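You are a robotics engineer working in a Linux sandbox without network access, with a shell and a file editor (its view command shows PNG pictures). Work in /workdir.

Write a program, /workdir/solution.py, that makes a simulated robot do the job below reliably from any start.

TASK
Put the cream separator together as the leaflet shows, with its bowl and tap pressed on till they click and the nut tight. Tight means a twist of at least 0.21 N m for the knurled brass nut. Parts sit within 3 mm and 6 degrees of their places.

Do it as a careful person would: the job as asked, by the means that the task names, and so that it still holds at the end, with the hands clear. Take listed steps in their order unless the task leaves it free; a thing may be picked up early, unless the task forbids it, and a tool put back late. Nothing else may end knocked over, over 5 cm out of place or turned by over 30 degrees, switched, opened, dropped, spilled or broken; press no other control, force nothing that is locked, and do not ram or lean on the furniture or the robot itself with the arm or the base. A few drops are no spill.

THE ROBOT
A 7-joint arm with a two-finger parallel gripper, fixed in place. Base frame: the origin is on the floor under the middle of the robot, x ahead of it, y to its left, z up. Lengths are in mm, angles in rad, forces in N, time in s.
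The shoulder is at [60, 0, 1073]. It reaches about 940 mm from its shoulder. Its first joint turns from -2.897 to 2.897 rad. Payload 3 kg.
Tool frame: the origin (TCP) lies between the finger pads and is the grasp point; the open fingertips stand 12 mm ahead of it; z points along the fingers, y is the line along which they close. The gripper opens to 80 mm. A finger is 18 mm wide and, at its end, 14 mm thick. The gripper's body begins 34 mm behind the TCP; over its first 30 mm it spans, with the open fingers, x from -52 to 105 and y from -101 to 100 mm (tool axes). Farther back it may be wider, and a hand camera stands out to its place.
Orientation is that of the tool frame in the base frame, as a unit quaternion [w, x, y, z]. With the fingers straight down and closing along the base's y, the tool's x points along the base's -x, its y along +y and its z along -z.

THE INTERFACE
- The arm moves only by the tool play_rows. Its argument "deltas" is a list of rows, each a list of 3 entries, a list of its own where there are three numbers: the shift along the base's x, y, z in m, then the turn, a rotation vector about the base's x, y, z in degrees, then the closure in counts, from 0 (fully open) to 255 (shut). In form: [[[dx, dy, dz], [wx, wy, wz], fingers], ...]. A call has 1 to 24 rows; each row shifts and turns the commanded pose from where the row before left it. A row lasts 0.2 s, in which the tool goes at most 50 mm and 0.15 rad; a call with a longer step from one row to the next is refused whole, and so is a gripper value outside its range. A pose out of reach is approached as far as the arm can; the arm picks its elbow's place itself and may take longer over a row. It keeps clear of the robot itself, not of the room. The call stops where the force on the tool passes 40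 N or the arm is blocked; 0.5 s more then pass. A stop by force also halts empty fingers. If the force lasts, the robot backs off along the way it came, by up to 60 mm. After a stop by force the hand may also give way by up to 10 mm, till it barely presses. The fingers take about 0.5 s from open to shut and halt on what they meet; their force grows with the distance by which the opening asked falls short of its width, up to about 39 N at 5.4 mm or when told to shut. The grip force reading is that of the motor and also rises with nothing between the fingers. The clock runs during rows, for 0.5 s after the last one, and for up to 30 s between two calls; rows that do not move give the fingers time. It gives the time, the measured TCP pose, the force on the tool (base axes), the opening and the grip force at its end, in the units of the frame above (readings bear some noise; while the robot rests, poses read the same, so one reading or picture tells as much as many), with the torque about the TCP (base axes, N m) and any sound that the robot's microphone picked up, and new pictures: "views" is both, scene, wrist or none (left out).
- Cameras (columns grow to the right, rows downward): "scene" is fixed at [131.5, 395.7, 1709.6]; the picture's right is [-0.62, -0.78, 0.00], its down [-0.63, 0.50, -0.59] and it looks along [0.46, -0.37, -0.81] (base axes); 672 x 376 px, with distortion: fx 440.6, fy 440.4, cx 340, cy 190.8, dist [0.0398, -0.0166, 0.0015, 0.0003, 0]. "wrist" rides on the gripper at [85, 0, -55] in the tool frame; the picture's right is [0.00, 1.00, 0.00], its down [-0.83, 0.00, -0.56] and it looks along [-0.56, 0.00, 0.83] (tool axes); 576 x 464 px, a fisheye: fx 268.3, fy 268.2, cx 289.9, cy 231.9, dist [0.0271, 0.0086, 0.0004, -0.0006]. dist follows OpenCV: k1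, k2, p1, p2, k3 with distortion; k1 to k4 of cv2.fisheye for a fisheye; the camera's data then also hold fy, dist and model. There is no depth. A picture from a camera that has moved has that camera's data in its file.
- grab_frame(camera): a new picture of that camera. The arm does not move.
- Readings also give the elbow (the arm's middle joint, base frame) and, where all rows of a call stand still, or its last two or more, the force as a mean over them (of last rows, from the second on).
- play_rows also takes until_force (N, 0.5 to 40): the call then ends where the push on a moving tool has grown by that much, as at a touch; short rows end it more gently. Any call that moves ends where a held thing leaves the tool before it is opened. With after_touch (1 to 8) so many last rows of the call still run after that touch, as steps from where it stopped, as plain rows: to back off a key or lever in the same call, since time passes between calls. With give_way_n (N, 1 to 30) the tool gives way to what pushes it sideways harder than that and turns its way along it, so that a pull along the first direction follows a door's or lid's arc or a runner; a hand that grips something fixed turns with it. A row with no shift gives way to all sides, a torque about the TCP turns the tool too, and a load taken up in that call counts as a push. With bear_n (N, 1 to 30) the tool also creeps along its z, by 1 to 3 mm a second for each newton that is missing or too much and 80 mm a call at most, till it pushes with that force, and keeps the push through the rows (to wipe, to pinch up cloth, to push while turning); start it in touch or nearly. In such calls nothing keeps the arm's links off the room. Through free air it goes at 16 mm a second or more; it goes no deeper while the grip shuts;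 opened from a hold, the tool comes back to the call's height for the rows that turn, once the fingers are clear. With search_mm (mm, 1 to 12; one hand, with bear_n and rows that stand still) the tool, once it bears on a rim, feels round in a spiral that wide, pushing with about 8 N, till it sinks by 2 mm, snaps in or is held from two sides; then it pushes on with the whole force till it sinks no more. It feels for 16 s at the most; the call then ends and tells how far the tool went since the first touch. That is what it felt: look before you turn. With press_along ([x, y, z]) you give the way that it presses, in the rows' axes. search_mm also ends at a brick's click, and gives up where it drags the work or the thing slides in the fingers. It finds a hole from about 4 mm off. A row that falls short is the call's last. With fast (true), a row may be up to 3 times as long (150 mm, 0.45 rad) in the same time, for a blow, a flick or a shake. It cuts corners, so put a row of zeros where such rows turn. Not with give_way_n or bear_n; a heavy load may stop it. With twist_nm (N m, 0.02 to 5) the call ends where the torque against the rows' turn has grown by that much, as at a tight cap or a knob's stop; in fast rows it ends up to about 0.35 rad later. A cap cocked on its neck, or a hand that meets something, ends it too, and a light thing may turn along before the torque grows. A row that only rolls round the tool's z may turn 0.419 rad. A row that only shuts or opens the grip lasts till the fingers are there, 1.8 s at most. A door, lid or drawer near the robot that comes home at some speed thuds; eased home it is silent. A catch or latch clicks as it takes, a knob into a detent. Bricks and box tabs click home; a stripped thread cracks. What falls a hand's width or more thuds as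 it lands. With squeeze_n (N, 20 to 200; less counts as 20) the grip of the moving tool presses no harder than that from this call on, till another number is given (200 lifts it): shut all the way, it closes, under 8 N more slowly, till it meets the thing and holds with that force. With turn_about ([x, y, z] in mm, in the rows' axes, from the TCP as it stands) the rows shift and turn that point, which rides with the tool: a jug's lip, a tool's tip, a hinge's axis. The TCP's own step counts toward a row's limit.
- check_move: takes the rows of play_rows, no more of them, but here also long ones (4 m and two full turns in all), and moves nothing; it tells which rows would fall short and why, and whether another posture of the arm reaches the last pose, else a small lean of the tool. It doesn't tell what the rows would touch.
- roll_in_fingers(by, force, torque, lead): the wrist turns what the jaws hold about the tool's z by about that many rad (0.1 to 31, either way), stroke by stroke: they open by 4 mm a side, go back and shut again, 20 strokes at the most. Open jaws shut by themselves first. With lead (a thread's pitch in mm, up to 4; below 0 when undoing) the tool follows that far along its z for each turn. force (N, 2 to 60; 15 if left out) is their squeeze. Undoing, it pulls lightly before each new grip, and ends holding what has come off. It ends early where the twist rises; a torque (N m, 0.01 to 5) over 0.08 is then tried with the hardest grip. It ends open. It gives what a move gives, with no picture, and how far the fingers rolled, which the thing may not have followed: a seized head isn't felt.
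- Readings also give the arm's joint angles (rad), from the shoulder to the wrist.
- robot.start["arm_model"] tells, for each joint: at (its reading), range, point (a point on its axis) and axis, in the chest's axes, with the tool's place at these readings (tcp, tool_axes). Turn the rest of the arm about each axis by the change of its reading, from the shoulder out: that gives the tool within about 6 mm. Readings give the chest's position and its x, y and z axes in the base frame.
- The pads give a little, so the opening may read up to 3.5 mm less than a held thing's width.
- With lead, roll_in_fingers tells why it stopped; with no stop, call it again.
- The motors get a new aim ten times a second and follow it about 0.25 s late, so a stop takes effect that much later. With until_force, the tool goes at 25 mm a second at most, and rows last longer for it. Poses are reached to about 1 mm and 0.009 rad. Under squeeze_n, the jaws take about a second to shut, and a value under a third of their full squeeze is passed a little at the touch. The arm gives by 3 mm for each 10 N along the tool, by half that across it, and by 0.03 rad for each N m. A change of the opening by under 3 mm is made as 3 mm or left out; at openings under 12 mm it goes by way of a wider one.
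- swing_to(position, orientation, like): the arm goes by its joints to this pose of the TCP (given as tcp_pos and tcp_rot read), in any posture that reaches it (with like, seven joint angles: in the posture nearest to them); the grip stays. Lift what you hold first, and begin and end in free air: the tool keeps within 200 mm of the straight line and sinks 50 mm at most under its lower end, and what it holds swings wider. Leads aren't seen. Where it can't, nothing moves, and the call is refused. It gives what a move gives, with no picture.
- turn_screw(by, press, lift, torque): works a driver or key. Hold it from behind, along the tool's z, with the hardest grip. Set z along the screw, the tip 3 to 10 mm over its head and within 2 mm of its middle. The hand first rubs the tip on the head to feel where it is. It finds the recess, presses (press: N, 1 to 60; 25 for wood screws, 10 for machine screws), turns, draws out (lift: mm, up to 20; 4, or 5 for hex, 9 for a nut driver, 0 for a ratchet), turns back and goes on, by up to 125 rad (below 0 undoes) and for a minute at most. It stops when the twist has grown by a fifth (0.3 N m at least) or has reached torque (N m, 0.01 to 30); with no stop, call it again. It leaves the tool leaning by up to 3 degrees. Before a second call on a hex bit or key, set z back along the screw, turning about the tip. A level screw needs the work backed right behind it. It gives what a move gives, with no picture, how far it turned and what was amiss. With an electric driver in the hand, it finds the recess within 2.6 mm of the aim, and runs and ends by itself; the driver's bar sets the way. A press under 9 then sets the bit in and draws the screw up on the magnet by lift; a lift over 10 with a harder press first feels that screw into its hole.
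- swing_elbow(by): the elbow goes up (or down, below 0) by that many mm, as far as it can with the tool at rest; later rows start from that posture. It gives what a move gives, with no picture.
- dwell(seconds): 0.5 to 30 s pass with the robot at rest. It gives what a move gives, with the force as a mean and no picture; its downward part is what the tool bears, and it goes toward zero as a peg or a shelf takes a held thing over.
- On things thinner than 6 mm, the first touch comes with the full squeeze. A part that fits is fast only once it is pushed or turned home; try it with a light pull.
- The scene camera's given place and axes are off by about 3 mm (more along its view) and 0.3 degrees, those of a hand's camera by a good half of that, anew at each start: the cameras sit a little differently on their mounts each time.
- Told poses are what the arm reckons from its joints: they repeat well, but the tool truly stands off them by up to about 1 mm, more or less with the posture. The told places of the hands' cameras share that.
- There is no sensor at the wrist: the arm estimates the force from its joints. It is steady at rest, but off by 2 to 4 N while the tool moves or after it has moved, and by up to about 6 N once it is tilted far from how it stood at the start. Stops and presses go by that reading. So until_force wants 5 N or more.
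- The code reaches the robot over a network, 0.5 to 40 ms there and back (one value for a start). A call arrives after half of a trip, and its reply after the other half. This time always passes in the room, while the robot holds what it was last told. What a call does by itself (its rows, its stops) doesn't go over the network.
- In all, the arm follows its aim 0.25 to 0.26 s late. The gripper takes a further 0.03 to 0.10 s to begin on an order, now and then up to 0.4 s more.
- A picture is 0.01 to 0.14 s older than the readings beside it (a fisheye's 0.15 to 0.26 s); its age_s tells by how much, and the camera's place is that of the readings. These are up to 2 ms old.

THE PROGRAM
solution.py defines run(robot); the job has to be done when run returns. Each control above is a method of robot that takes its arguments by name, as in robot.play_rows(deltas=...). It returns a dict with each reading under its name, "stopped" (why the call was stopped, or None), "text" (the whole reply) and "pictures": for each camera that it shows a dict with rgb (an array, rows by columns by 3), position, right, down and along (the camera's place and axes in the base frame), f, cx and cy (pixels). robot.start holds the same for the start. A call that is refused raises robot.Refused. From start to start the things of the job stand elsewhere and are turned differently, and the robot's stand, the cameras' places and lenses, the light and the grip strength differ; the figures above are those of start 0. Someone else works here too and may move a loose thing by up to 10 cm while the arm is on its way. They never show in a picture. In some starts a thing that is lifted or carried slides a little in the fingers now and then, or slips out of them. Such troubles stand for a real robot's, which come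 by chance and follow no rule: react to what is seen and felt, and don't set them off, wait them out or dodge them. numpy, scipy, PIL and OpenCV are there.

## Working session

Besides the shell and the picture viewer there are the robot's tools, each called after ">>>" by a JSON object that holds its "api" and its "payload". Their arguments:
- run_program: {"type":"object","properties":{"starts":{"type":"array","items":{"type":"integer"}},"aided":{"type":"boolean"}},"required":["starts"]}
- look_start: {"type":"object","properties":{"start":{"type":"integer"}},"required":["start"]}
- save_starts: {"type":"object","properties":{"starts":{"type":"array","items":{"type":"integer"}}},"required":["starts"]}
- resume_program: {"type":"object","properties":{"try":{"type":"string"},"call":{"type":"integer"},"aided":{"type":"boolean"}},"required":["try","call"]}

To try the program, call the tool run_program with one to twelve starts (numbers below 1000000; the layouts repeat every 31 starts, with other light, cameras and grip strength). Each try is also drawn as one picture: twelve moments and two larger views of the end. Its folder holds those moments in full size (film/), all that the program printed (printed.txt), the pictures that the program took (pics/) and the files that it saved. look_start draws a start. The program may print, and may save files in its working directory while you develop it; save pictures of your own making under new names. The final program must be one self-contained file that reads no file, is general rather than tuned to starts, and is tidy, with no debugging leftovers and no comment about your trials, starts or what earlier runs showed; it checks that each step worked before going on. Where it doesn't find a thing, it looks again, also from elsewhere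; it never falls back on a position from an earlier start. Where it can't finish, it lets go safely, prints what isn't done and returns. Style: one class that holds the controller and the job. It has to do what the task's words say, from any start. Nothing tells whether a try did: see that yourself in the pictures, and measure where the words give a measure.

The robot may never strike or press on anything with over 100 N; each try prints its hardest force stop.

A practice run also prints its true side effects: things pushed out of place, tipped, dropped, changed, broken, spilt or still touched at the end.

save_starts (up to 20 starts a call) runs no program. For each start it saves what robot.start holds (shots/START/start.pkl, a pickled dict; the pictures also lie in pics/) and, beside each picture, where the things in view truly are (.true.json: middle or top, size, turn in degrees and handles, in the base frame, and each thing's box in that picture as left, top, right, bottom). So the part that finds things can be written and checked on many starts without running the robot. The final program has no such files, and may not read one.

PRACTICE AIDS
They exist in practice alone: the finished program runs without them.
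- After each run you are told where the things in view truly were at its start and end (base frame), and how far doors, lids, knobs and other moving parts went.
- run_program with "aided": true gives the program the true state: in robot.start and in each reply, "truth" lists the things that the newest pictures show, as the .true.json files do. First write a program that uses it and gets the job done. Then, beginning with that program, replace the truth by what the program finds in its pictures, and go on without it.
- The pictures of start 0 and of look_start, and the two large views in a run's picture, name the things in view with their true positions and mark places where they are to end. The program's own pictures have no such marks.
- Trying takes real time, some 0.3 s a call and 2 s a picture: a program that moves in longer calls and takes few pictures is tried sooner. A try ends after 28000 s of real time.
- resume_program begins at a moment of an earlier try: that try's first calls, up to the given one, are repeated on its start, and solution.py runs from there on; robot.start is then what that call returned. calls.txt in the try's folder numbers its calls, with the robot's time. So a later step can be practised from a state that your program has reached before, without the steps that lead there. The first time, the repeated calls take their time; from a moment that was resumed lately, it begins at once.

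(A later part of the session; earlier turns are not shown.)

>>> {"api": "run_program", "payload": {"starts": [27,30,20,8,16,1,0,6,9,11]}}

```text
start 27: the program ran to its end; ended at 729 s after 365 calls; force stops 0; side effects: none; picture: runs/026_start27/film.png
truly, at the start (base frame, mm): white cone disc middle [136.0, 465.0, 779.0], turned -45.0 degrees; white cone disc middle [202.0, 400.0, 779.0], turned -45.0 degrees; white cone disc middle [268.0, 336.0, 779.0], turned -45.0 degrees; white cone disc middle [201.0, 531.0, 779.0], turned -45.0 degrees; white cone disc middle [266.0, 466.0, 779.0], turned -45.0 degrees; red top disc middle [332.0, 402.0, 784.0], turned -45.0 degrees; separator bowl hood middle [440.0, 646.0, 769.0], turned 27.0 degrees; blue skim milk spout middle [616.0, 171.0, 753.0], turned 126.0 degrees; yellow cream spout middle [690.0, -22.0, 753.0], turned -137.0 degrees; white float chamber middle [419.0, 257.0, 763.0], turned 99.0 degrees; orange float middle [725.0, 345.0, 751.0], turned -163.0 degrees; separator milk tank middle [858.0, 102.0, 785.0], turned -49.0 degrees; separator bowl base middle [544.0, 486.0, 777.0], turned -163.0 degrees; knurled brass nut middle [429.0, 541.0, 746.0], turned 4.0 degrees; black milk tap middle [309.0, 646.0, 794.0], turned -43.0 degrees
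truly, at the end (base frame, mm): blue skim milk spout middle [522.0, 344.0, 875.0], turned -98.0 degrees; yellow cream spout middle [559.0, 304.0, 895.0], turned 10.0 degrees; white float chamber middle [552.0, 339.0, 925.0], turned 78.0 degrees; separator milk tank middle [552.0, 338.0, 987.0], turned -32.0 degrees; black milk tap middle [552.0, 338.0, 1006.0], turned -72.0 degrees; cream separator crank middle [631.0, 419.0, 777.0], turned to 0.0 degrees (shut 0.0, open 360.0)
truly, parts that move: cream separator crank turns from 0 (shut) to 360 (open) degrees: 0 at the start, 0 to 0 on the way, 0 at the end
Trying again, as the nut slipped out of the fingers.
Trying again, as the yellow spout slipped out of the fingers.
The separator is together.

start 30: the program ran to its end; ended at 734 s after 353 calls; force stops 0; side effects: none; picture: runs/026_start30/film.png
truly, at the start (base frame, mm): white cone disc middle [126.0, 497.0, 779.0], turned -52.0 degrees; white cone disc middle [183.0, 424.0, 779.0], turned -52.0 degrees; white cone disc middle [240.0, 352.0, 779.0], turned -52.0 degrees; white cone disc middle [199.0, 553.0, 779.0], turned -52.0 degrees; white cone disc middle [256.0, 481.0, 779.0], turned -52.0 degrees; red top disc middle [313.0, 409.0, 784.0], turned -52.0 degrees; separator bowl hood middle [462.0, 575.0, 769.0], turned -9.0 degrees; blue skim milk spout middle [551.0, 134.0, 753.0], turned 128.0 degrees; yellow cream spout middle [698.0, -64.0, 753.0], turned -136.0 degrees; white float chamber middle [417.0, 232.0, 763.0], turned 22.0 degrees; orange float middle [647.0, 256.0, 751.0], turned -126.0 degrees; separator milk tank middle [843.0, 86.0, 785.0], turned -137.0 degrees; separator bowl base middle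 [490.0, 717.0, 777.0], turned -178.0 degrees; knurled brass nut middle [303.0, 667.0, 746.0], turned 10.0 degrees; black milk tap middle [381.0, 777.0, 794.0], turned -58.0 degrees; cream separator crank middle [631.0, 419.0, 777.0], turned to 0.0 degrees (shut 0.0, open 360.0)
truly, at the end (base frame, mm): blue skim milk spout middle [523.0, 345.0, 875.0], turned -98.0 degrees; yellow cream spout middle [559.0, 304.0, 895.0], turned 11.0 degrees; white float chamber middle [552.0, 339.0, 925.0], turned -8.0 degrees; separator milk tank middle [551.0, 339.0, 987.0], turned -107.0 degrees; black milk tap middle [551.0, 339.0, 1006.0], turned -78.0 degrees; cream separator crank middle [631.0, 419.0, 777.0], turned to 0.0 degrees (shut 0.0, open 360.0)
truly, parts that move: cream separator crank turns from 0 (shut) to 360 (open) degrees: 0 at the start, 0 to 0 on the way, 0 at the end
Trying again, as the base slipped out of the fingers.
The separator is together.

start 20: the program ran to its end; ended at 746 s after 355 calls; force stops 0; side effects: none; picture: runs/026_start20/film.png
truly, at the start (base frame, mm): white cone disc middle [218.0, 550.0, 779.0], turned -47.0 degrees; white cone disc middle [280.0, 482.0, 779.0], turned -47.0 degrees; white cone disc middle [343.0, 414.0, 779.0], turned -47.0 degrees; white cone disc middle [285.0, 612.0, 779.0], turned -47.0 degrees; white cone disc middle [348.0, 544.0, 779.0], turned -47.0 degrees; red top disc middle [410.0, 477.0, 784.0], turned -47.0 degrees; separator bowl hood middle [534.0, 584.0, 769.0], turned 102.0 degrees; blue skim milk spout middle [612.0, 226.0, 753.0], turned -68.0 degrees; yellow cream spout middle [760.0, 32.0, 753.0], turned -130.0 degrees; white float chamber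 middle [441.0, 325.0, 763.0], turned 150.0 degrees; orange float middle [706.0, 537.0, 751.0], turned 147.0 degrees; separator milk tank middle [914.0, 179.0, 785.0], turned 23.0 degrees; separator bowl base middle [505.0, 768.0, 777.0], turned 143.0 degrees; knurled brass nut middle [601.0, 648.0, 746.0], turned 68.0 degrees; black milk tap middle [454.0, 668.0, 794.0], turned -78.0 degrees; disc holder middle [314.0, 513.0, 768.0], turned -47.0 degrees
truly, at the end (base frame, mm): blue skim milk spout middle [593.0, 415.0, 875.0], turned -99.0 degrees; yellow cream spout middle [629.0, 374.0, 895.0], turned 10.0 degrees; white float chamber middle [622.0, 410.0, 925.0], turned 150.0 degrees; separator milk tank middle [621.0, 410.0, 987.0], turned 2.0 degrees; black milk tap middle [621.0, 410.0, 1006.0], turned -108.0 degrees; cream separator crank middle [701.0, 490.0, 777.0], turned to 0.0 degrees (shut 0.0, open 360.0)
truly, parts that move: cream separator crank turns from 0 (shut) to 360 (open) degrees: 0 at the start, 0 to 0 on the way, 0 at the end
The separator is together.

start 8: the program ran to its end; ended at 1120 s after 446 calls; force stops 0; side effects: none; picture: runs/026_start8/film.png
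truly, at the start (base frame, mm): white cone disc middle [26.0, 563.0, 779.0], turned -45.0 degrees; white cone disc middle [91.0, 498.0, 779.0], turned -45.0 degrees; white cone disc middle [157.0, 433.0, 779.0], turned -45.0 degrees; white cone disc middle [91.0, 628.0, 779.0], turned -45.0 degrees; white cone disc middle [156.0, 564.0, 779.0], turned -45.0 degrees; red top disc middle [221.0, 499.0, 784.0], turned -45.0 degrees; separator bowl hood middle [351.0, 556.0, 769.0], turned 68.0 degrees; blue skim milk spout middle [571.0, 269.0, 753.0], turned 118.0 degrees; yellow cream spout middle [613.0, 21.0, 753.0], turned -141.0 degrees; white float chamber middle [346.0, 351.0, 763.0], turned -26.0 degrees; orange float middle [694.0, 403.0, 751.0], turned 79.0 degrees; separator milk tank middle [751.0, 168.0, 785.0], turned -134.0 degrees; separator bowl base middle [548.0, 525.0, 777.0], turned 51.0 degrees; knurled brass nut middle [293.0, 643.0, 746.0], turned -24.0 degrees; black milk tap middle [209.0, 731.0, 794.0], turned -42.0 degrees; disc holder middle [124.0, 531.0, 768.0], turned -45.0 degrees
truly, at the end (base frame, mm): blue skim milk spout middle [452.0, 415.0, 875.0], turned -99.0 degrees; yellow cream spout middle [488.0, 373.0, 895.0], turned 11.0 degrees; white float chamber middle [481.0, 410.0, 925.0], turned -16.0 degrees; separator milk tank middle [480.0, 409.0, 987.0], turned -114.0 degrees; black milk tap middle [480.0, 409.0, 1006.0], turned -83.0 degrees; cream separator crank middle [560.0, 489.0, 777.0], turned to 0.0 degrees (shut 0.0, open 360.0)
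truly, parts that move: cream separator crank turns from 0 (shut) to 360 (open) degrees: 0 at the start, 0 to 0 on the way, 0 at the end
Trying again, as the nut slipped out of the fingers.
Trying again, as the nut slipped out of the fingers.
Trying again, as the nut doesn't sit as it should.
The separator is together.

start 16: the program ran to its end; ended at 710 s after 319 calls; force stops 0; side effects: none; picture: runs/026_start16/film.png
truly, at the start (base frame, mm): white cone disc middle [60.0, 578.0, 779.0], turned -29.0 degrees; white cone disc middle [140.0, 533.0, 779.0], turned -29.0 degrees; white cone disc middle [221.0, 488.0, 779.0], turned -29.0 degrees; white cone disc middle [105.0, 658.0, 779.0], turned -29.0 degrees; white cone disc middle [185.0, 613.0, 779.0], turned -29.0 degrees; red top disc middle [266.0, 568.0, 784.0], turned -29.0 degrees; separator bowl hood middle [432.0, 649.0, 769.0], turned 125.0 degrees; blue skim milk spout middle [410.0, 290.0, 753.0], turned 135.0 degrees; yellow cream spout middle [543.0, 156.0, 753.0], turned -162.0 degrees; white float chamber middle [298.0, 389.0, 763.0], turned 132.0 degrees; orange float middle [559.0, 518.0, 751.0], turned 65.0 degrees; separator milk tank middle [664.0, 334.0, 785.0], turned -46.0 degrees; separator bowl base middle [343.0, 795.0, 777.0], turned 152.0 degrees; knurled brass nut middle [280.0, 733.0, 746.0], turned 162.0 degrees; black milk tap middle [210.0, 856.0, 794.0], turned -46.0 degrees; disc holder middle [163.0, 573.0, 768.0], turned -29.0 degrees
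truly, at the end (base frame, mm): blue skim milk spout middle [381.0, 486.0, 875.0], turned -101.0 degrees; yellow cream spout middle [417.0, 444.0, 895.0], turned 10.0 degrees; white float chamber middle [410.0, 480.0, 925.0], turned 152.0 degrees; separator milk tank middle [411.0, 481.0, 987.0], turned 5.0 degrees; black milk tap middle [411.0, 481.0, 1006.0], turned -62.0 degrees; cream separator crank middle [489.0, 560.0, 777.0], turned to 0.0 degrees (shut 0.0, open 360.0)
truly, parts that move: cream separator crank turns from 0 (shut) to 360 (open) degrees: 0 at the start, 0 to 0 on the way, 0 at the end
The separator is together.

start 1: the program ran to its end; ended at 779 s after 384 calls; force stops 0; side effects: none; picture: runs/026_start1/film.png
truly, at the start (base frame, mm): white cone disc middle [274.0, 435.0, 779.0], turned -36.0 degrees; white cone disc middle [348.0, 381.0, 779.0], turned -36.0 degrees; white cone disc middle [423.0, 326.0, 779.0], turned -36.0 degrees; white cone disc middle [329.0, 509.0, 779.0], turned -36.0 degrees; white cone disc middle [403.0, 455.0, 779.0], turned -36.0 degrees; red top disc middle [477.0, 401.0, 784.0], turned -36.0 degrees; separator bowl hood middle [642.0, 480.0, 769.0], turned -48.0 degrees; blue skim milk spout middle [649.0, 100.0, 753.0], turned 159.0 degrees; yellow cream spout middle [819.0, -68.0, 753.0], turned 46.0 degrees; white float chamber middle [495.0, 209.0, 763.0], turned -50.0 degrees; orange float middle [736.0, 439.0, 751.0], turned 1.0 degrees; separator milk tank middle [964.0, 83.0, 785.0], turned -34.0 degrees; separator bowl base middle [228.0, 585.0, 777.0], turned 35.0 degrees; knurled brass nut middle [556.0, 668.0, 746.0], turned 158.0 degrees; black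 milk tap middle [453.0, 585.0, 794.0], turned -20.0 degrees; disc holder middle [376.0, 418.0, 768.0], turned -36.0 degrees
truly, at the end (base frame, mm): blue skim milk spout middle [627.0, 309.0, 875.0], turned -100.0 degrees; yellow cream spout middle [662.0, 268.0, 895.0], turned 10.0 degrees; white float chamber middle [657.0, 304.0, 925.0], turned 2.0 degrees; separator milk tank middle [657.0, 304.0, 987.0], turned -65.0 degrees; black milk tap middle [657.0, 304.0, 1006.0], turned -40.0 degrees; cream separator crank middle [737.0, 384.0, 777.0], turned to 0.0 degrees (shut 0.0, open 360.0)
truly, parts that move: cream separator crank turns from 0 (shut) to 360 (open) degrees: 0 at the start, 0 to 0 on the way, 0 at the end
Trying again, as the float isn't where it was.
Trying again, as the tank doesn't sit as it should.
The separator is together.

start 0: the program ran to its end; ended at 682 s after 343 calls; force stops 0; side effects: none; picture: runs/026_start0/film.png
truly, at the start (base frame, mm): white cone disc middle [529.0, 270.0, 779.0], turned -93.0 degrees; white cone disc middle [524.0, 178.0, 779.0], turned -93.0 degrees; white cone disc middle [519.0, 86.0, 779.0], turned -93.0 degrees; white cone disc middle [621.0, 265.0, 779.0], turned -93.0 degrees; white cone disc middle [616.0, 173.0, 779.0], turned -93.0 degrees; red top disc middle [611.0, 81.0, 784.0], turned -93.0 degrees; separator bowl hood middle [820.0, 1.0, 769.0], turned -107.0 degrees; blue skim milk spout middle [572.0, -280.0, 753.0], turned 91.0 degrees; yellow cream spout middle [572.0, -483.0, 753.0], turned -172.0 degrees; white float chamber middle [544.0, -70.0, 763.0], turned -177.0 degrees; orange float middle [764.0, -274.0, 751.0], turned -140.0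 degrees; separator milk tank middle [783.0, -482.0, 785.0], turned -73.0 degrees; separator bowl base middle [776.0, 150.0, 777.0], turned 27.0 degrees; knurled brass nut middle [787.0, 288.0, 746.0], turned -103.0 degrees; black milk tap middle [785.0, 359.0, 794.0], turned -115.0 degrees
truly, at the end (base frame, mm): blue skim milk spout middle [713.0, -76.0, 875.0], turned -144.0 degrees; yellow cream spout middle [710.0, -131.0, 895.0], turned -33.0 degrees; white float chamber middle [730.0, -100.0, 925.0], turned 63.0 degrees; separator milk tank middle [729.0, -100.0, 987.0], turned -73.0 degrees; black milk tap middle [729.0, -100.0, 1006.0], turned -135.0 degrees; cream separator crank middle [842.0, -100.0, 777.0], turned to 0.0 degrees (shut 0.0, open 360.0); cream separator leaflet middle [1012.0, -33.0, 873.0], turned -80.0 degrees
truly, parts that move: cream separator crank turns from 0 (shut) to 360 (open) degrees: 0 at the start, 0 to 0 on the way, 0 at the end
The separator is together.

start 6: the program ran to its end; ended at 766 s after 353 calls; force stops 0; side effects: none; picture: runs/026_start6/film.png
truly, at the start (base frame, mm): white cone disc middle [327.0, 566.0, 779.0], turned -88.0 degrees; white cone disc middle [330.0, 474.0, 779.0], turned -88.0 degrees; white cone disc middle [334.0, 382.0, 779.0], turned -88.0 degrees; white cone disc middle [419.0, 569.0, 779.0], turned -88.0 degrees; white cone disc middle [422.0, 477.0, 779.0], turned -88.0 degrees; red top disc middle [426.0, 385.0, 784.0], turned -88.0 degrees; separator bowl hood middle [700.0, 444.0, 769.0], turned -172.0 degrees; blue skim milk spout middle [395.0, 20.0, 753.0], turned -124.0 degrees; yellow cream spout middle [402.0, -210.0, 753.0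], turned -174.0 degrees; white float chamber middle [389.0, 236.0, 763.0], turned 113.0 degrees; orange float middle [604.0, 292.0, 751.0], turned 137.0 degrees; separator milk tank middle [595.0, -245.0, 785.0], turned 2.0 degrees; separator bowl base middle [522.0, 448.0, 777.0], turned -89.0 degrees; knurled brass nut middle [599.0, 385.0, 746.0], turned -44.0 degrees; black milk tap middle [575.0, 571.0, 794.0], turned -100.0 degrees; disc holder middle [376.0, 476.0, 768.0], turned -88.0 degrees
truly, at the end (base frame, mm): blue skim milk spout middle [513.0, 174.0, 875.0], turned -145.0 degrees; yellow cream spout middle [510.0, 119.0, 895.0], turned -33.0 degrees; white float chamber middle [529.0, 150.0, 925.0], turned 121.0 degrees; separator milk tank middle [528.0, 149.0, 987.0], turned 52.0 degrees; black milk tap middle [528.0, 149.0, 1006.0], turned -130.0 degrees; cream separator crank middle [642.0, 150.0, 777.0], turned to 0.0 degrees (shut 0.0, open 360.0); cream separator leaflet middle [812.0, 110.0, 873.0], turned -98.0 degrees
truly, parts that move: cream separator crank turns from 0 (shut) to 360 (open) degrees: 0 at the start, 0 to 0 on the way, 0 at the end
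Trying again, as the base slipped out of the fingers.
Trying again, as the chamber slipped out of the fingers.
The separator is together.

start 9: the program ran to its end; ended at 694 s after 341 calls; force stops 0; side effects: none; picture: runs/026_start9/film.png
truly, at the start (base frame, mm): white cone disc middle [-18.0, 669.0, 779.0], turned -48.0 degrees; white cone disc middle [43.0, 600.0, 779.0], turned -48.0 degrees; white cone disc middle [105.0, 532.0, 779.0], turned -48.0 degrees; white cone disc middle [51.0, 730.0, 779.0], turned -48.0 degrees; white cone disc middle [112.0, 661.0, 779.0], turned -48.0 degrees; red top disc middle [173.0, 593.0, 784.0], turned -48.0 degrees; separator bowl hood middle [290.0, 537.0, 769.0], turned -6.0 degrees; blue skim milk spout middle [452.0, 264.0, 753.0], turned 134.0 degrees; yellow cream spout middle [557.0, 82.0, 753.0], turned -110.0 degrees; white float chamber middle [227.0, 354.0, 763.0], turned -103.0 degrees; orange float middle [578.0, 510.0, 751.0], turned -108.0 degrees; separator milk tank middle [707.0, 245.0, 785.0], turned -47.0 degrees; separator bowl base middle [385.0, 709.0, 777.0], turned -49.0 degrees; knurled brass nut middle [166.0, 837.0, 746.0], turned 134.0 degrees; black milk tap middle [229.0, 724.0, 794.0], turned -65.0 degrees; disc holder middle [78.0, 631.0, 768.0], turned -48.0 degrees
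truly, at the end (base frame, mm): blue skim milk spout middle [381.0, 485.0, 875.0], turned -99.0 degrees; yellow cream spout middle [417.0, 445.0, 895.0], turned 10.0 degrees; white float chamber middle [411.0, 480.0, 925.0], turned 167.0 degrees; separator milk tank middle [410.0, 481.0, 987.0], turned -17.0 degrees; black milk tap middle [410.0, 481.0, 1006.0], turned -75.0 degrees; cream separator crank middle [489.0, 560.0, 777.0], turned to 0.0 degrees (shut 0.0, open 360.0)
truly, parts that move: cream separator crank turns from 0 (shut) to 360 (open) degrees: 0 at the start, 0 to 0 on the way, 0 at the end
The separator is together.

start 11: the program ran to its end; ended at 776 s after 354 calls; force stops 0; side effects: none; picture: runs/026_start11/film.png
truly, at the start (base frame, mm): white cone disc middle [233.0, 550.0, 779.0], turned -44.0 degrees; white cone disc middle [299.0, 486.0, 779.0], turned -44.0 degrees; white cone disc middle [365.0, 422.0, 779.0], turned -44.0 degrees; white cone disc middle [297.0, 616.0, 779.0], turned -44.0 degrees; white cone disc middle [363.0, 552.0, 779.0], turned -44.0 degrees; red top disc middle [429.0, 488.0, 784.0], turned -44.0 degrees; separator bowl hood middle [532.0, 567.0, 769.0], turned 38.0 degrees; blue skim milk spout middle [621.0, 204.0, 753.0], turned 130.0 degrees; yellow cream spout middle [752.0, 59.0, 753.0], turned -148.0 degrees; white float chamber middle [475.0, 307.0, 763.0], turned -29.0 degrees; orange float middle [812.0, 367.0, 751.0], turned 140.0 degrees; separator milk tank middle [947.0, 184.0, 785.0], turned -46.0 degrees; separator bowl base middle [429.0, 641.0, 777.0], turned -5.0 degrees; knurled brass nut middle [329.0, 751.0, 746.0], turned -11.0 degrees;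 black milk tap middle [471.0, 783.0, 794.0], turned -12.0 degrees; disc holder middle [331.0, 519.0, 768.0], turned -44.0 degrees
truly, at the end (base frame, mm): blue skim milk spout middle [592.0, 415.0, 875.0], turned -99.0 degrees; yellow cream spout middle [629.0, 374.0, 895.0], turned 11.0 degrees; white float chamber middle [622.0, 410.0, 925.0], turned -59.0 degrees; separator milk tank middle [620.0, 410.0, 987.0], turned -86.0 degrees; black milk tap middle [620.0, 410.0, 1006.0], turned -133.0 degrees; cream separator crank middle [701.0, 490.0, 777.0], turned to 0.0 degrees (shut 0.0, open 360.0); cream separator leaflet middle [831.0, 618.0, 873.0], turned -47.0 degrees
truly, parts that move: cream separator crank turns from 0 (shut) to 360 (open) degrees: 0 at the start, 0 to 0 on the way, 0 at the end
The separator is together.
```

```bash
cd /workdir; cat t_st.py | head -30; python3 t_st.py 026 2>&1 | cut -c1-220 | tail -24; awk '/install nut/{c=1} /install blue/{c=0} c' runs/026_start8/log.txt | grep -v "^ grasp" | grep -v "^   [0-9].*stops so far: [0-9]*$" | cut -c1-170 | head -90
```

```text
import re,glob,sys,collections,numpy as np
np.set_printoptions(suppress=True,precision=2,linewidth=200)
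H=collections.defaultdict(list);S=collections.defaultdict(list)
for f in sorted(sum([glob.glob('runs/%s_start*/log.txt'%r) for r in sys.argv[1:]],[])):
    best={};prev=''
    for l in open(f):
        m=re.match(r" fit \['(.*?)'\] (held)? n(\d+) ([\d.]+) at \[(.*?)\] d \[(.*?)\] rot \[(.*?)\]",l)
        if l.startswith(('release','pick','find','install','mend','set_aside')): prev=l.split()[0]
        if not m: continue
        d=np.array(m[6].split(),float);r=np.array(m[7].split(),float)
        if m[2]: best[m[1],m[3]]=max(best.get((m[1],m[3]),(0,)),(float(m[4]),f[5:16],m[3],np.linalg.norm(d),np.linalg.norm(r)))
        elif prev=='release': S[m[1]].append((np.hypot(*d[:2]),d[2],float(m[4]),f[5:16],m[3]))
    for (k,n),v in best.items(): H[k].append(v)
for k,v in H.items():
    v.sort();print('held',k,len(v),np.percentile([x[0] for x in v],[5,25,50]),[(x[0],x[1][2:],x[2]) for x in v[:4]],'maxd %.0f maxr %.0f'%(max(x[3] for x in v),max(x[4] for x in v)))
for k,v in S.items():
    v=sorted(x for x in v if x[2]>.45);print('sits',k,len(v),'off',np.percentile([x[0] for x in v],[50,90,100]),'z',np.percentile([x[1] for x in v],[0,50,100]),'match',np.percentile([x[2] for x in v],[0,50]))
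held base 32 [0.67 0.75 0.79] [(0.6, '6_start8/', '18'), (0.67, '6_start20', '39'), (0.67, '6_start30', '40'), (0.69, '6_start20', '44')] maxd 3 maxr 1
held white disc 155 [0.65 0.69 0.72] [(0.54, '6_start1/', '72'), (0.56, '6_start1/', '110'), (0.56, '6_start1/', '129'), (0.63, '6_start1/', '91')] maxd 8 maxr 1
held red disc 31 [0.72 0.74 0.77] [(0.7, '6_start1/', '148'), (0.72, '6_start16', '147'), (0.72, '6_start20', '165'), (0.72, '6_start27', '150')] maxd 6 maxr 1
held hood 32 [0.65 0.69 0.72] [(0.64, '6_start16', '161'), (0.64, '6_start20', '175'), (0.65, '6_start8/', '176'), (0.66, '6_start27', '170')] maxd 8 maxr 1
held nut 59 [0.64 0.74 0.81] [(0.51, '6_start8/', '258'), (0.61, '6_start20', '221'), (0.63, '6_start8/', '260'), (0.64, '6_start8/', '286')] maxd 8 maxr 8
held blue spout 32 [0.73 0.78 0.87] [(0.72, '6_start8/', '341'), (0.72, '6_start9/', '236'), (0.73, '6_start11', '249'), (0.73, '6_start27', '240')] maxd 8 maxr 5
held yellow spout 33 [0.75 0.81 0.84] [(0.74, '6_start0/', '247'), (0.74, '6_start27', '255'), (0.75, '6_start6/', '250'), (0.76, '6_start30', '259')] maxd 13 maxr 7
held chamber 31 [0.69 0.71 0.78] [(0.68, '6_start30', '284'), (0.69, '6_start11', '287'), (0.69, '6_start30', '279'), (0.69, '6_start6/', '285')] maxd 1 maxr 0
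held float 40 [0.46 0.54 0.67] [(0.11, '6_start1/', '278'), (0.4, '6_start1/', '307'), (0.46, '6_start11', '22'), (0.46, '6_start30', '299')] maxd 13 maxr 8
held tank 32 [0.63 0.66 0.71] [(0.62, '6_start6/', '324'), (0.63, '6_start30', '323'), (0.63, '6_start6/', '319'), (0.64, '6_start20', '325')] maxd 10 maxr 5
held tap 30 [0.72 0.76 0.8 ] [(0.62, '6_start11', '343'), (0.72, '6_start1/', '363'), (0.72, '6_start11', '333'), (0.74, '6_start8/', '426')] maxd 4 maxr 2
sits base 10 off [0.74 0.93 1.03] z [-0.6 -0.1  0.6] match [0.79 0.85]
sits white disc 50 off [0.22 0.58 0.81] z [-0.7  0.   0.6] match [0.54 0.64]
sits red disc 10 off [0.32 0.5  0.54] z [-0.3  0.   0.2] match [0.66 0.69]
sits hood 10 off [0.36 0.46 0.61] z [-0.2   0.15  0.9 ] match [0.79 0.82]
sits nut 11 off [0.2  0.32 0.4 ] z [-0.1  0.1  0.2] match [0.66 0.83]
sits blue spout 10 off [0.55 0.96 1.57] z [-0.2  0.1  0.4] match [0.75 0.77]
sits yellow spout 10 off [0.54 0.97 1.98] z [-0.4   0.15  0.3 ] match [0.81 0.82]
sits chamber 10 off [0.41 0.69 0.91] z [-0.4  -0.25  0.3 ] match [0.83 0.89]
sits float 10 off [0.71 1.05 1.49] z [-1.9 -0.3  0.6] match [0.73 0.81]
sits tank 13 off [1.14 2.03 2.16] z [-0.4  0.   3.1] match [0.77 0.84]
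sits tap 10 off [0.34 0.65 0.76] z [-0.5 -0.2  0.1] match [0.63 0.72]
install nut
pick nut
   194 317.5 play_1 [481.5, 409.4, 958.7] F[0.3, 0.0, 2.0] Tz-0.02 w41.9 g0 q[0.72, 0.25, 0.05, 2.06, -0.01, 0.83, -0.44] 
   195 318.8 play_1 [481.6, 408.3, 987.7] F[-0.4, -0.6, 1.1] Tz-0.01 w41.9 g0 q[0.71, 0.2, 0.06, 2.03, -0.01, 0.9, -0.44] 
   196 321.1 swing [294.8, 642.2, 988.1] F[-0.3, -0.1, 1.5] Tz-0.05 w41.9 g0 q[1.22, 0.49, 0.0, 1.6, 0.0, 1.05, -0.35] 
   197 322.6 play_5 [294.8, 642.2, 799.7] F[-0.4, -0.1, 1.1] Tz-0.19 w41.9 g0 q[1.22, 0.78, 0.0, 1.64, 0.0, 0.72, -0.35] 
   198 324.1 play_1 [293.5, 642.7, 798.8] F[-0.5, 0.3, 0.8] Tz-0.10 w41.9 g0 q[1.22, 0.78, 0.0, 1.64, 0.0, 0.72, -0.35] 
 fit ['nut'] held n198 0.75 at [292.9 642.8 740. ] d [-0.9  0.2  0. ] rot [0. 0. 0.] tilt 0.0
take nut
   199 326.7 play_10 [292.6, 642.4, 753.8] F[0.6, -0.1, 1.0] Tz0.08 w41.9 g0 q[1.22, 0.87, 0.0, 1.61, -0.0, 0.66, -0.35] 
   200 327.6 play_1 [292.5, 642.3, 753.8] F[0.6, -0.2, 1.4] Tz0.10 w25.4 g38 q[1.22, 0.87, 0.0, 1.61, -0.0, 0.66, -0.35] 
   201 330.2 play_3 [292.8, 642.0, 798.9] F[-0.6, -0.4, -0.2] Tz-0.14 w25.4 g38 q[1.21, 0.78, 0.01, 1.65, -0.01, 0.72, -0.34] 
   202 331.0 play_1 [292.8, 642.2, 799.1] F[-0.6, -0.4, 0.1] Tz-0.14 w25.4 g38 q[1.21, 0.78, 0.01, 1.65, -0.01, 0.72, -0.34] 
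 fit ['nut'] held n202 0.78 at [292.9 642.7 785.1] d [-0.   0.3 -0.2] rot [-0.  -0.1 -0. ] tilt 0.1
 fit ['nut'] held n202 0.78 at [292.9 642.7 785.1] d [-0.   0.3 -0.2] rot [-0.1 -0.1 -0. ] tilt 0.1
seat nut
   203 332.6 play_5 [292.7, 640.8, 939.7] F[0.1, 0.5, 1.4] Tz0.01 w0.0 g30 q[1.22, 0.54, 0.0, 1.65, 0.0, 0.96, -0.35] heard: thud; stopped in row 4: the held thing left t
!! seat: LookupError('the nut slipped out of the fingers')
   204 333.4 play_1 [292.6, 640.5, 969.3] F[-0.3, -0.3, 1.1] Tz-0.02 w0.0 g29 q[1.22, 0.5, 0.0, 1.63, -0.0, 1.01, -0.35] 
   205 334.3 play_1 [292.7, 640.6, 969.6] F[-0.7, -0.3, 1.3] Tz0.02 w41.9 g0 q[1.22, 0.5, 0.0, 1.63, -0.0, 1.01, -0.35] 
mend nut
find_parts 
   206 336.3 swing [170.8, 454.8, 1079.8] F[0.3, 0.2, 2.0] Tz-0.11 w41.9 g0 q[1.26, -0.24, 0.07, 2.32, 0.02, 1.07, -0.01] 
   207 337.0 play_1 [171.1, 455.0, 1079.7] F[0.4, 0.1, 1.9] Tz-0.11 w41.9 g0 q[1.26, -0.24, 0.07, 2.31, 0.02, 1.07, -0.01] 
   208 339.6 swing [532.9, 119.4, 1079.6] F[0.1, 0.3, 1.1] Tz-0.03 w41.9 g0 q[0.24, -0.18, 0.0, 2.25, 0.0, 1.07, 0.0] 
   209 340.3 play_1 [532.5, 119.9, 1079.7] F[0.2, 0.4, 1.1] Tz-0.06 w41.9 g0 q[0.24, -0.18, 0.0, 2.25, 0.0, 1.07, 0.0] 
   210 342.1 swing [373.8, 305.9, 1080.4] F[-0.1, 0.3, 0.9] Tz0.03 w41.9 g0 q[0.78, -0.34, -0.0, 2.4, 0.0, 1.07, 0.0] 
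   211 342.8 play_1 [373.8, 305.3, 1080.1] F[0.2, 0.6, 1.6] Tz0.02 w41.9 g0 q[0.78, -0.34, -0.0, 2.41, -0.0, 1.07, 0.0] 
pick nut
   212 349.1 play_1 [373.9, 305.3, 1080.1] F[0.3, 0.7, 1.3] Tz0.00 w41.9 g0 q[0.78, -0.34, -0.0, 2.41, -0.0, 1.07, 0.0] 
   213 351.8 swing [235.9, 642.0, 1079.6] F[-0.8, 0.1, 1.3] Tz0.05 w41.9 g0 q[1.27, 0.36, 0.04, 1.56, -0.01, 1.23, 0.0] 
   214 353.9 play_7 [236.2, 641.8, 799.4] F[-0.2, -0.3, 1.2] Tz0.03 w41.9 g0 q[1.27, 0.73, 0.03, 1.73, -0.03, 0.68, 0.01] 
   215 354.6 play_1 [236.0, 641.7, 799.4] F[-0.3, -0.3, 1.3] Tz0.02 w41.9 g0 q[1.27, 0.73, 0.03, 1.73, -0.03, 0.68, 0.01] 
 fit ['nut'] held n215 0.75 at [234.8 641.  740. ] d [-0.9 -0.4  0. ] rot [0. 0. 0.] tilt 0.0
 fit ['nut'] held n215 0.81 at [234.8 641.1 752. ] d [0.  0.1 0. ] rot [0. 0. 0.] tilt 180.0
pick nut
   216 362.0 play_1 [236.0, 641.7, 799.4] F[-0.3, -0.3, 1.3] Tz0.03 w44.9 g0 q[1.27, 0.73, 0.03, 1.73, -0.03, 0.68, 0.01] 
   217 368.5 play_2 [237.6, 641.4, 877.0] F[0.6, 0.2, 0.1] Tz0.06 w44.9 g0 q[1.26, 0.59, 0.04, 1.75, -0.03, 0.81, 0.01] 
   218 370.4 swing [238.1, 641.7, 876.9] F[0.2, 1.2, 2.6] Tz-0.02 w44.9 g0 q[1.12, 0.96, 0.0, 1.13, 0.58, 1.64, 0.72] 
   219 371.3 play_2 [238.5, 642.0, 817.5] F[-0.5, 1.5, 3.5] Tz0.10 w44.9 g0 q[1.12, 1.07, 0.02, 1.09, 0.57, 1.59, 0.69] 
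   220 372.0 play_1 [238.5, 641.7, 817.3] F[-0.9, 0.9, 3.5] Tz0.05 w44.9 g0 q[1.12, 1.07, 0.02, 1.09, 0.57, 1.58, 0.69] 
 fit ['nut'] held n220 0.93 at [234.5 640.9 752. ] d [-0.4 -0.2  0. ] rot [0. 0. 0.] tilt 180.0
 fit ['nut'] held n220 0.92 at [234.5 640.9 740. ] d [0. 0. 0.] rot [0. 0. 0.] tilt 0.0
take nut
   221 375.2 play_13 [238.1, 641.8, 757.2] F[0.3, 1.3, 2.9] Tz0.10 w44.9 g0 q[1.11, 1.2, 0.03, 1.01, 0.56, 1.54, 0.67] 
   222 376.7 play_1 [238.2, 641.9, 757.2] F[0.2, 1.4, 3.1] Tz0.11 w26.7 g38 q[1.11, 1.2, 0.03, 1.01, 0.56, 1.54, 0.67] 
   223 379.4 play_3 [238.4, 642.0, 817.5] F[-0.3, 2.4, 3.6] Tz0.23 w0.0 g30 q[1.11, 1.07, 0.03, 1.09, 0.56, 1.58, 0.7] stopped in row 3: the held thing left the tool; the
!! pick: LookupError('the nut slipped out of the fingers')
   224 380.1 play_1 [237.9, 641.8, 847.0] F[0.4, 0.8, 3.4] Tz-0.08 w0.0 g29 q[1.1, 1.01, 0.04, 1.12, 0.56, 1.6, 0.71] 
   225 381.0 play_1 [238.0, 641.9, 847.7] F[0.2, 1.8, 3.6] Tz0.02 w43.9 g0 q[1.1, 1.01, 0.04, 1.12, 0.56, 1.6, 0.71] 
find_parts 
   226 382.9 play_6 [237.5, 639.5, 1079.7] F[0.3, 1.2, 2.2] Tz0.07 w43.9 g0 q[1.05, 0.79, 0.1, 0.94, 0.56, 1.94, 0.94] 
   227 385.9 swing [171.3, 453.9, 1079.9] F[-0.2, -0.2, 1.8] Tz-0.03 w43.9 g0 q[1.28, -0.25, 0.05, 2.32, 0.01, 1.07, -0.01] 
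   228 386.6 play_1 [171.4, 453.9, 1079.9] F[-0.4, -0.4, 1.7] Tz-0.03 w43.9 g0 q[1.28, -0.25, 0.05, 2.32, 0.01, 1.07, -0.01] 
   229 389.3 swing [532.8, 119.4, 1080.0] F[0.2, 0.9, 1.7] Tz0.03 w43.9 g0 q[0.24, -0.19, 0.0, 2.26, 0.0, 1.06, 0.0] 
   230 390.0 play_1 [532.6, 119.9, 1080.0] F[0.2, 0.9, 1.7] Tz0.03 w43.9 g0 q[0.24, -0.19, 0.01, 2.26, -0.0, 1.06, 0.0] 
   231 391.9 swing [374.0, 305.7, 1080.5] F[0.7, -0.8, 1.8] Tz-0.10 w43.9 g0 q[0.78, -0.34, -0.0, 2.41, -0.0, 1.07, 0.0] 
   232 392.6 play_1 [373.9, 305.7, 1080.6] F[0.6, -0.9, 1.6] Tz-0.10 w43.9 g0 q[0.78, -0.34, -0.0, 2.41, -0.0, 1.07, 0.0] 
pick nut
   233 399.4 play_1 [373.9, 305.7, 1080.6] F[0.6, -0.9, 1.8] Tz-0.10 w40.9 g0 q[0.78, -0.34, -0.0, 2.41, -0.0, 1.07, 0.0] 
   234 402.5 swing [233.7, 643.0, 1080.3] F[0.4, -0.3, 1.5] Tz-0.08 w40.9 g0 q[1.28, 0.36, 0.03, 1.55, -0.01, 1.23, 0.0] 
   235 404.5 play_7 [233.7, 642.4, 798.6] F[0.0, 0.2, -0.4] Tz0.08 w40.9 g0 q[1.28, 0.73, 0.03, 1.73, -0.02, 0.68, 0.01] 
   236 405.2 play_1 [233.6, 642.3, 798.8] F[0.1, 0.2, -0.3] Tz0.08 w40.9 g0 q[1.28, 0.73, 0.03, 1.73, -0.02, 0.68, 0.01] 
 fit ['nut'] held n236 0.76 at [232.5 641.8 740. ] d [-1.1 -0.5  0. ] rot [0. 0. 0.] tilt 0.0
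 fit ['nut'] held n236 0.81 at [232.6 641.9 752. ] d [0.1 0.1 0. ] rot [0. 0. 0.] tilt 180.0
pick nut
   237 411.9 play_1 [233.7, 642.4, 798.8] F[0.0, 0.1, -0.3] Tz0.07 w43.9 g0 q[1.28, 0.73, 0.03, 1.73, -0.02, 0.68, 0.01] 
   238 417.0 play_2 [233.8, 642.2, 876.5] F[0.6, -1.0, -0.4] Tz-0.11 w43.9 g0 q[1.27, 0.59, 0.04, 1.75, -0.03, 0.8, 0.02] 
   239 418.8 swing [236.2, 642.6, 877.1] F[0.6, 0.9, 1.7] Tz0.04 w43.9 g0 q[1.13, 0.96, -0.0, 1.13, 0.59, 1.64, 0.72] 
   240 419.8 play_2 [236.5, 643.1, 817.6] F[-0.1, 1.8, 2.9] Tz0.13 w43.9 g0 q[1.12, 1.07, 0.01, 1.09, 0.58, 1.58, 0.69] 
   241 420.5 play_1 [236.3, 642.9, 817.3] F[-0.2, 1.2, 2.4] Tz0.12 w43.9 g0 q[1.13, 1.07, 0.01, 1.09, 0.58, 1.58, 0.69] 
 fit ['nut'] held n241 0.92 at [232.7 641.8 752. ] d [ 0.1 -0.1  0. ] rot [0. 0. 0.] tilt 180.0
 fit ['nut'] held n241 0.92 at [232.7 641.8 740. ] d [ 0. -0.  0.] rot [0. 0. 0.] tilt 0.0
take nut
   242 423.7 play_13 [236.2, 642.8, 757.2] F[1.4, 1.1, 1.7] Tz0.02 w43.9 g0 q[1.12, 1.2, 0.02, 1.01, 0.57, 1.54, 0.67] 
   243 424.6 play_1 [236.1, 642.9, 757.1] F[1.1, 1.1, 1.8] Tz0.03 w26.1 g38 q[1.12, 1.2, 0.02, 1.01, 0.57, 1.54, 0.67] 
   244 427.4 play_3 [235.5, 642.6, 816.7] F[0.5, 1.6, 0.7] Tz0.07 w26.1 g38 q[1.12, 1.06, 0.03, 1.1, 0.56, 1.57, 0.7] 
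   245 428.1 play_1 [235.7, 642.9, 816.9] F[0.7, 1.4, 1.0] Tz0.04 w26.1 g38 q[1.11, 1.07, 0.03, 1.1, 0.57, 1.57, 0.7] 
 fit ['nut'] held n245 0.82 at [232.1 642.1 811.6] d [-0.1  0.3 -0.2] rot [0.1 0.3 0. ] tilt 179.7
 fit ['nut'] held n245 0.82 at [232.2 642.1 811.6] d [-0.   0.3 -0.2] rot [-0.   1.7 -0. ] tilt 178.3
set_aside nut
   246 429.6 play_2 [235.9, 643.1, 876.8] F[-0.3, 1.3, 2.0] Tz0.09 w26.1 g37 q[1.12, 0.96, 0.0, 1.13, 0.58, 1.64, 0.73] 
   247 433.9 swing [376.3, 602.0, 876.4] F[0.6, 0.7, 1.8] Tz0.07 w26.1 g39 q[0.99, 0.63, 0.01, 1.71, 0.67, 0.85, -1.91] 
   248 434.9 play_2 [375.8, 602.0, 801.3] F[0.4, 1.0, 1.8] Tz0.12 w26.1 g38 q[0.96, 0.77, 0.05, 1.68, 0.7, 0.75, -1.98] 
   249 435.6 play_1 [376.0, 601.9, 801.3] F[0.6, 0.9, 2.0] Tz0.12 w26.1 g38 q[0.96, 0.77, 0.05, 1.68, 0.7, 0.75, -1.98] 
 fit ['nut'] held n249 0.80 at [372.6 604.5 796.6] d [0.1 0.1 0.2] rot [0. 0. 0.] tilt 105.3
 fit ['nut'] held n249 0.80 at [372.5 604.5 796.6] d [0.1 0.1 0.2] rot [0.  0.2 0. ] tilt 105.5
   250 438.9 play_12 [376.7, 602.4, 759.9] F[0.6, 1.4, 2.6] Tz0.19 w25.1 g38 q[0.96, 0.86, 0.05, 1.63, 0.72, 0.72, -2.02] stopped in row 12: touch
release nut
   251 439.9 play_1 [375.8, 602.3, 759.9] F[0.8, 1.3, 1.8] Tz0.10 w44.2 g0 q[0.96, 0.86, 0.06, 1.64, 0.72, 0.71, -2.02] 
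```

```bash
cd /workdir && cat > cl.sh <<'EOF'
# compact log: cl.sh run from to
awk -v a="$2" -v b="$3" '$0~a{c=1} $0~b{c=0} c' runs/$1/log.txt | grep -v "^ grasp" | awk '!/^   [0-9]/ || /heard|stopped|reach|roll|REFUSED/' | sed 's/ q\[[^]]*\]//; s/ Tz[-0-9.]*//' | cut -c1-${W:-170}
EOF
bash cl.sh 026_start8 '^   251 ' 'install blue' | grep -v "^ fit.*held.*tilt [0-9]\.[0-9]$" ; W=330 bash cl.sh 026_start8 '^   29[0-9] ' 'install blue' | grep roll_; bash cl.sh 026_start1 'install tank' 'install tap'
```

```text
pick nut
 fit ['nut'] held n258 0.51 at [375.9 603.4 753.7] d [ 2.4 -1.7  0. ] rot [-0.  -0.  -8.4] tilt 90.0
 fit ['nut'] held n258 0.48 at [366.7 611.1 753.7] d [0. 0. 0.] rot [ 0.   0.  -0.2] tilt 90.0
 fit ['nut'] held n260 0.63 at [376.1 603.1 753.7] d [ 0.2 -0.3  0. ] rot [-0.  -0.  -0.1] tilt 90.0
 fit ['nut'] held n260 0.63 at [366.9 610.8 753.7] d [0.1 0.  0. ] rot [ 0.  -0.  -0.3] tilt 90.0
take nut
 fit ['nut'] held n264 0.61 at [375.9 602.5 813.7] d [0.1 0.1 0. ] rot [ 0.  -0.2 -0. ] tilt 89.7
 fit ['nut'] held n264 0.80 at [376.6 602.1 819.2] d [-0.6 -0.   5.5] rot [-0.  -3.1 -0. ] tilt 86.9
set_aside nut
 fit ['nut'] held n267 0.97 at [242.7 650.2 783.8] d [-0. -0. -0.] rot [-0.1 -0.1 -0. ] tilt 15.2
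 fit ['nut'] held n267 0.97 at [242.7 650.1 783.8] d [-0.1 -0.   0. ] rot [-0.2 -0.1 -0. ] tilt 15.2
   268 483.6 play_12 [238.0, 653.1, 755.0] F[0.7, 0.1, 3.8] w25.4 g38 stopped in row 12: touch
   269 484.7 play_3 [238.0, 652.8, 755.1] F[0.1, 0.5, 3.5] w25.4 g38 stopped in row 3: touch
release nut
pick nut
 fit ['nut'] held n276 0.77 at [236.6 653.9 752. ] d [-0. -0.  0.] rot [0. 0. 0.] tilt 180.0
take nut
seat nut
lower nut
   288 509.6 play_4 [481.9, 409.6, 930.1] F[0.4, -0.4, 1.6] w25.4 g38 stopped in row 4: touch
tighten 
   289 540.4 roll_ [481.1, 409.9, 927.7] F[0.3, 0.8, 1.2] w39.6 g0 fingers rolled: 10.001; strokes: 4
   292 589.1 roll_ [481.4, 409.7, 920.6] F[0.8, 1.1, 0.6] w39.6 g0 fingers rolled: 10.001; strokes: 5
   295 630.2 roll_ [481.1, 409.6, 919.7] F[1.3, 1.1, 1.4] w40.6 g0 fingers rolled: 10.001; strokes: 5
   298 672.2 roll_ [481.0, 409.4, 920.4] F[0.5, 0.0, 1.2] w40.3 g0 fingers rolled: 10.001; strokes: 5
   301 720.6 roll_ [480.8, 409.8, 921.8] F[1.4, 0.2, 1.3] w42.2 g0 fingers rolled: 10.001; strokes: 5
   304 745.2 roll_ [481.6, 409.7, 922.9] F[1.1, 1.0, 1.7] w42.2 g0 fingers rolled: -3.002; strokes: 4
   307 782.1 roll_ [480.9, 410.0, 921.6] F[0.4, -0.7, 1.7] w39.9 g0 fingers rolled: 10.001; strokes: 4
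release nut
 fit ['nut']  n312 0.77 at [481.1 410.  906.5] d [-0.3 -0.1  0.1] rot [-0.1 -0.4  0. ] tilt 0.4
!! seat: LookupError("the nut doesn't sit as it should")
mend nut
 fit ['nut']  n316 0.84 at [481.  410.1 907. ] d [-0.4 -0.  -3.9] rot [-0.3 -0.4  0. ] tilt 0.6
take nut
tighten 
   319 847.9 roll_ [481.1, 409.5, 919.4] F[0.7, 0.5, 1.7] w40.6 g0 fingers rolled: 10.001; strokes: 5
   322 895.6 roll_ [480.8, 409.3, 921.7] F[0.2, -0.2, 0.6] w41.2 g0 fingers rolled: 10.001; strokes: 5
   325 925.5 roll_ [480.7, 409.5, 922.2] F[-0.5, 0.2, 1.4] w42.2 g0 fingers rolled: 2.705; strokes: 4; stopped: the twist at the wrist rose to the torque asked for
release nut
 fit ['nut']  n328 0.71 at [480.9 410.1 906.6] d [-0.4 -0.   0.2] rot [ 0.1 -0.   0. ] tilt 0.1
   292 589.1 roll_ [481.4, 409.7, 920.6] F[0.8, 1.1, 0.6] w39.6 g0 fingers rolled: 10.001; strokes: 5
   295 630.2 roll_ [481.1, 409.6, 919.7] F[1.3, 1.1, 1.4] w40.6 g0 fingers rolled: 10.001; strokes: 5
   298 672.2 roll_ [481.0, 409.4, 920.4] F[0.5, 0.0, 1.2] w40.3 g0 fingers rolled: 10.001; strokes: 5
   301 720.6 roll_ [480.8, 409.8, 921.8] F[1.4, 0.2, 1.3] w42.2 g0 fingers rolled: 10.001; strokes: 5
   304 745.2 roll_ [481.6, 409.7, 922.9] F[1.1, 1.0, 1.7] w42.2 g0 fingers rolled: -3.002; strokes: 4
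   307 782.1 roll_ [480.9, 410.0, 921.6] F[0.4, -0.7, 1.7] w39.9 g0 fingers rolled: 10.001; strokes: 4
   319 847.9 roll_ [481.1, 409.5, 919.4] F[0.7, 0.5, 1.7] w40.6 g0 fingers rolled: 10.001; strokes: 5
   322 895.6 roll_ [480.8, 409.3, 921.7] F[0.2, -0.2, 0.6] w41.2 g0 fingers rolled: 10.001; strokes: 5
   325 925.5 roll_ [480.7, 409.5, 922.2] F[-0.5, 0.2, 1.4] w42.2 g0 fingers rolled: 2.705; strokes: 4; stopped: the twist at the wrist rose to the torque asked for
install tank
pick tank
 fit ['tank'] held n320 0.87 at [963.4  82.7 740. ] d [0.1 0.6 0. ] rot [0. 0. 0.] tilt 0.0
take tank
 fit ['tank'] held n324 0.72 at [960.6  75.6 803.2] d [-6.9  1.4 -1.1] rot [ 0.6  0.1 -3.6] tilt 1.0
 fit ['tank'] held n324 0.72 at [960.3  75.4 803.2] d [-7.1  1.7 -1. ] rot [ 0.4 -0.  -3.9] tilt 0.9
seat tank
lower tank
 fit ['tank'] held n329 0.69 at [656.3 303.9 960.1] d [-0.2  0.5  0. ] rot [ 0.1  0.1 -0.1] tilt 0.2
 fit ['tank'] held n329 0.69 at [656.4 303.9 960. ] d [-0.2  0.3 -0.1] rot [ 0.1  0.  -0.1] tilt 0.2
   331 712.3 play_6 [577.5, 351.1, 1017.3] F[0.3, -0.5, 0.1] w2.9 g40 stopped in row 6: touch
release tank
 fit ['tank']  n335 0.88 at [659.1 304.1 945.1] d [1.9 0.2 3.1] rot [ 0.1 -3.9 -0. ] tilt 3.9
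 fit ['tank']  n337 0.92 at [659.2 304.4 945.1] d [2.  0.5 3.1] rot [-0.  -4.2  0. ] tilt 4.2
 fit ['tank']  n338 0.92 at [659.3 304.4 945.1] d [2.1 0.5 3.1] rot [-0.  -4.2 -0. ] tilt 4.2
!! seat: LookupError("the tank doesn't sit as it should")
mend tank
 fit ['tank']  n342 0.88 at [658.9 304.2 945.1] d [1.7 0.3 3.1] rot [-0.  -4.1  0. ] tilt 4.1
 fit ['tank']  n344 0.92 at [659.  304.2 945. ] d [1.8 0.2 3. ] rot [-0.  -4.2  0. ] tilt 4.2
 fit ['tank']  n345 0.93 at [659.1 304.2 945. ] d [1.9 0.3 3. ] rot [-0.  -4.2  0. ] tilt 4.2
take tank
 fit ['tank'] held n350 0.70 at [ 658.3  304.7 1008.2] d [ 0.4  0.5 -1.5] rot [0.5 0.  0.2] tilt 3.5
 fit ['tank'] held n350 0.70 at [ 658.3  304.7 1008.2] d [ 0.4  0.5 -1.5] rot [0.5 0.  0.2] tilt 3.5
seat tank
lower tank
 fit ['tank'] held n354 0.68 at [657.4 304.1 960.7] d [ 0.1 -0.4  0.3] rot [-0.2 -0.   0.1] tilt 0.1
 fit ['tank'] held n354 0.69 at [657.5 304.2 960.8] d [ 0.2 -0.4  0.4] rot [-0.   0.2  0.3] tilt 0.1
   356 739.8 play_6 [576.9, 350.0, 1013.9] F[1.0, -0.4, -0.7] w2.9 g40 stopped in row 6: touch
release tank
 fit ['tank']  n359 0.86 at [656.9 303.7 942. ] d [-0.3 -0.2 -0. ] rot [0. 0. 0.] tilt 0.0
```

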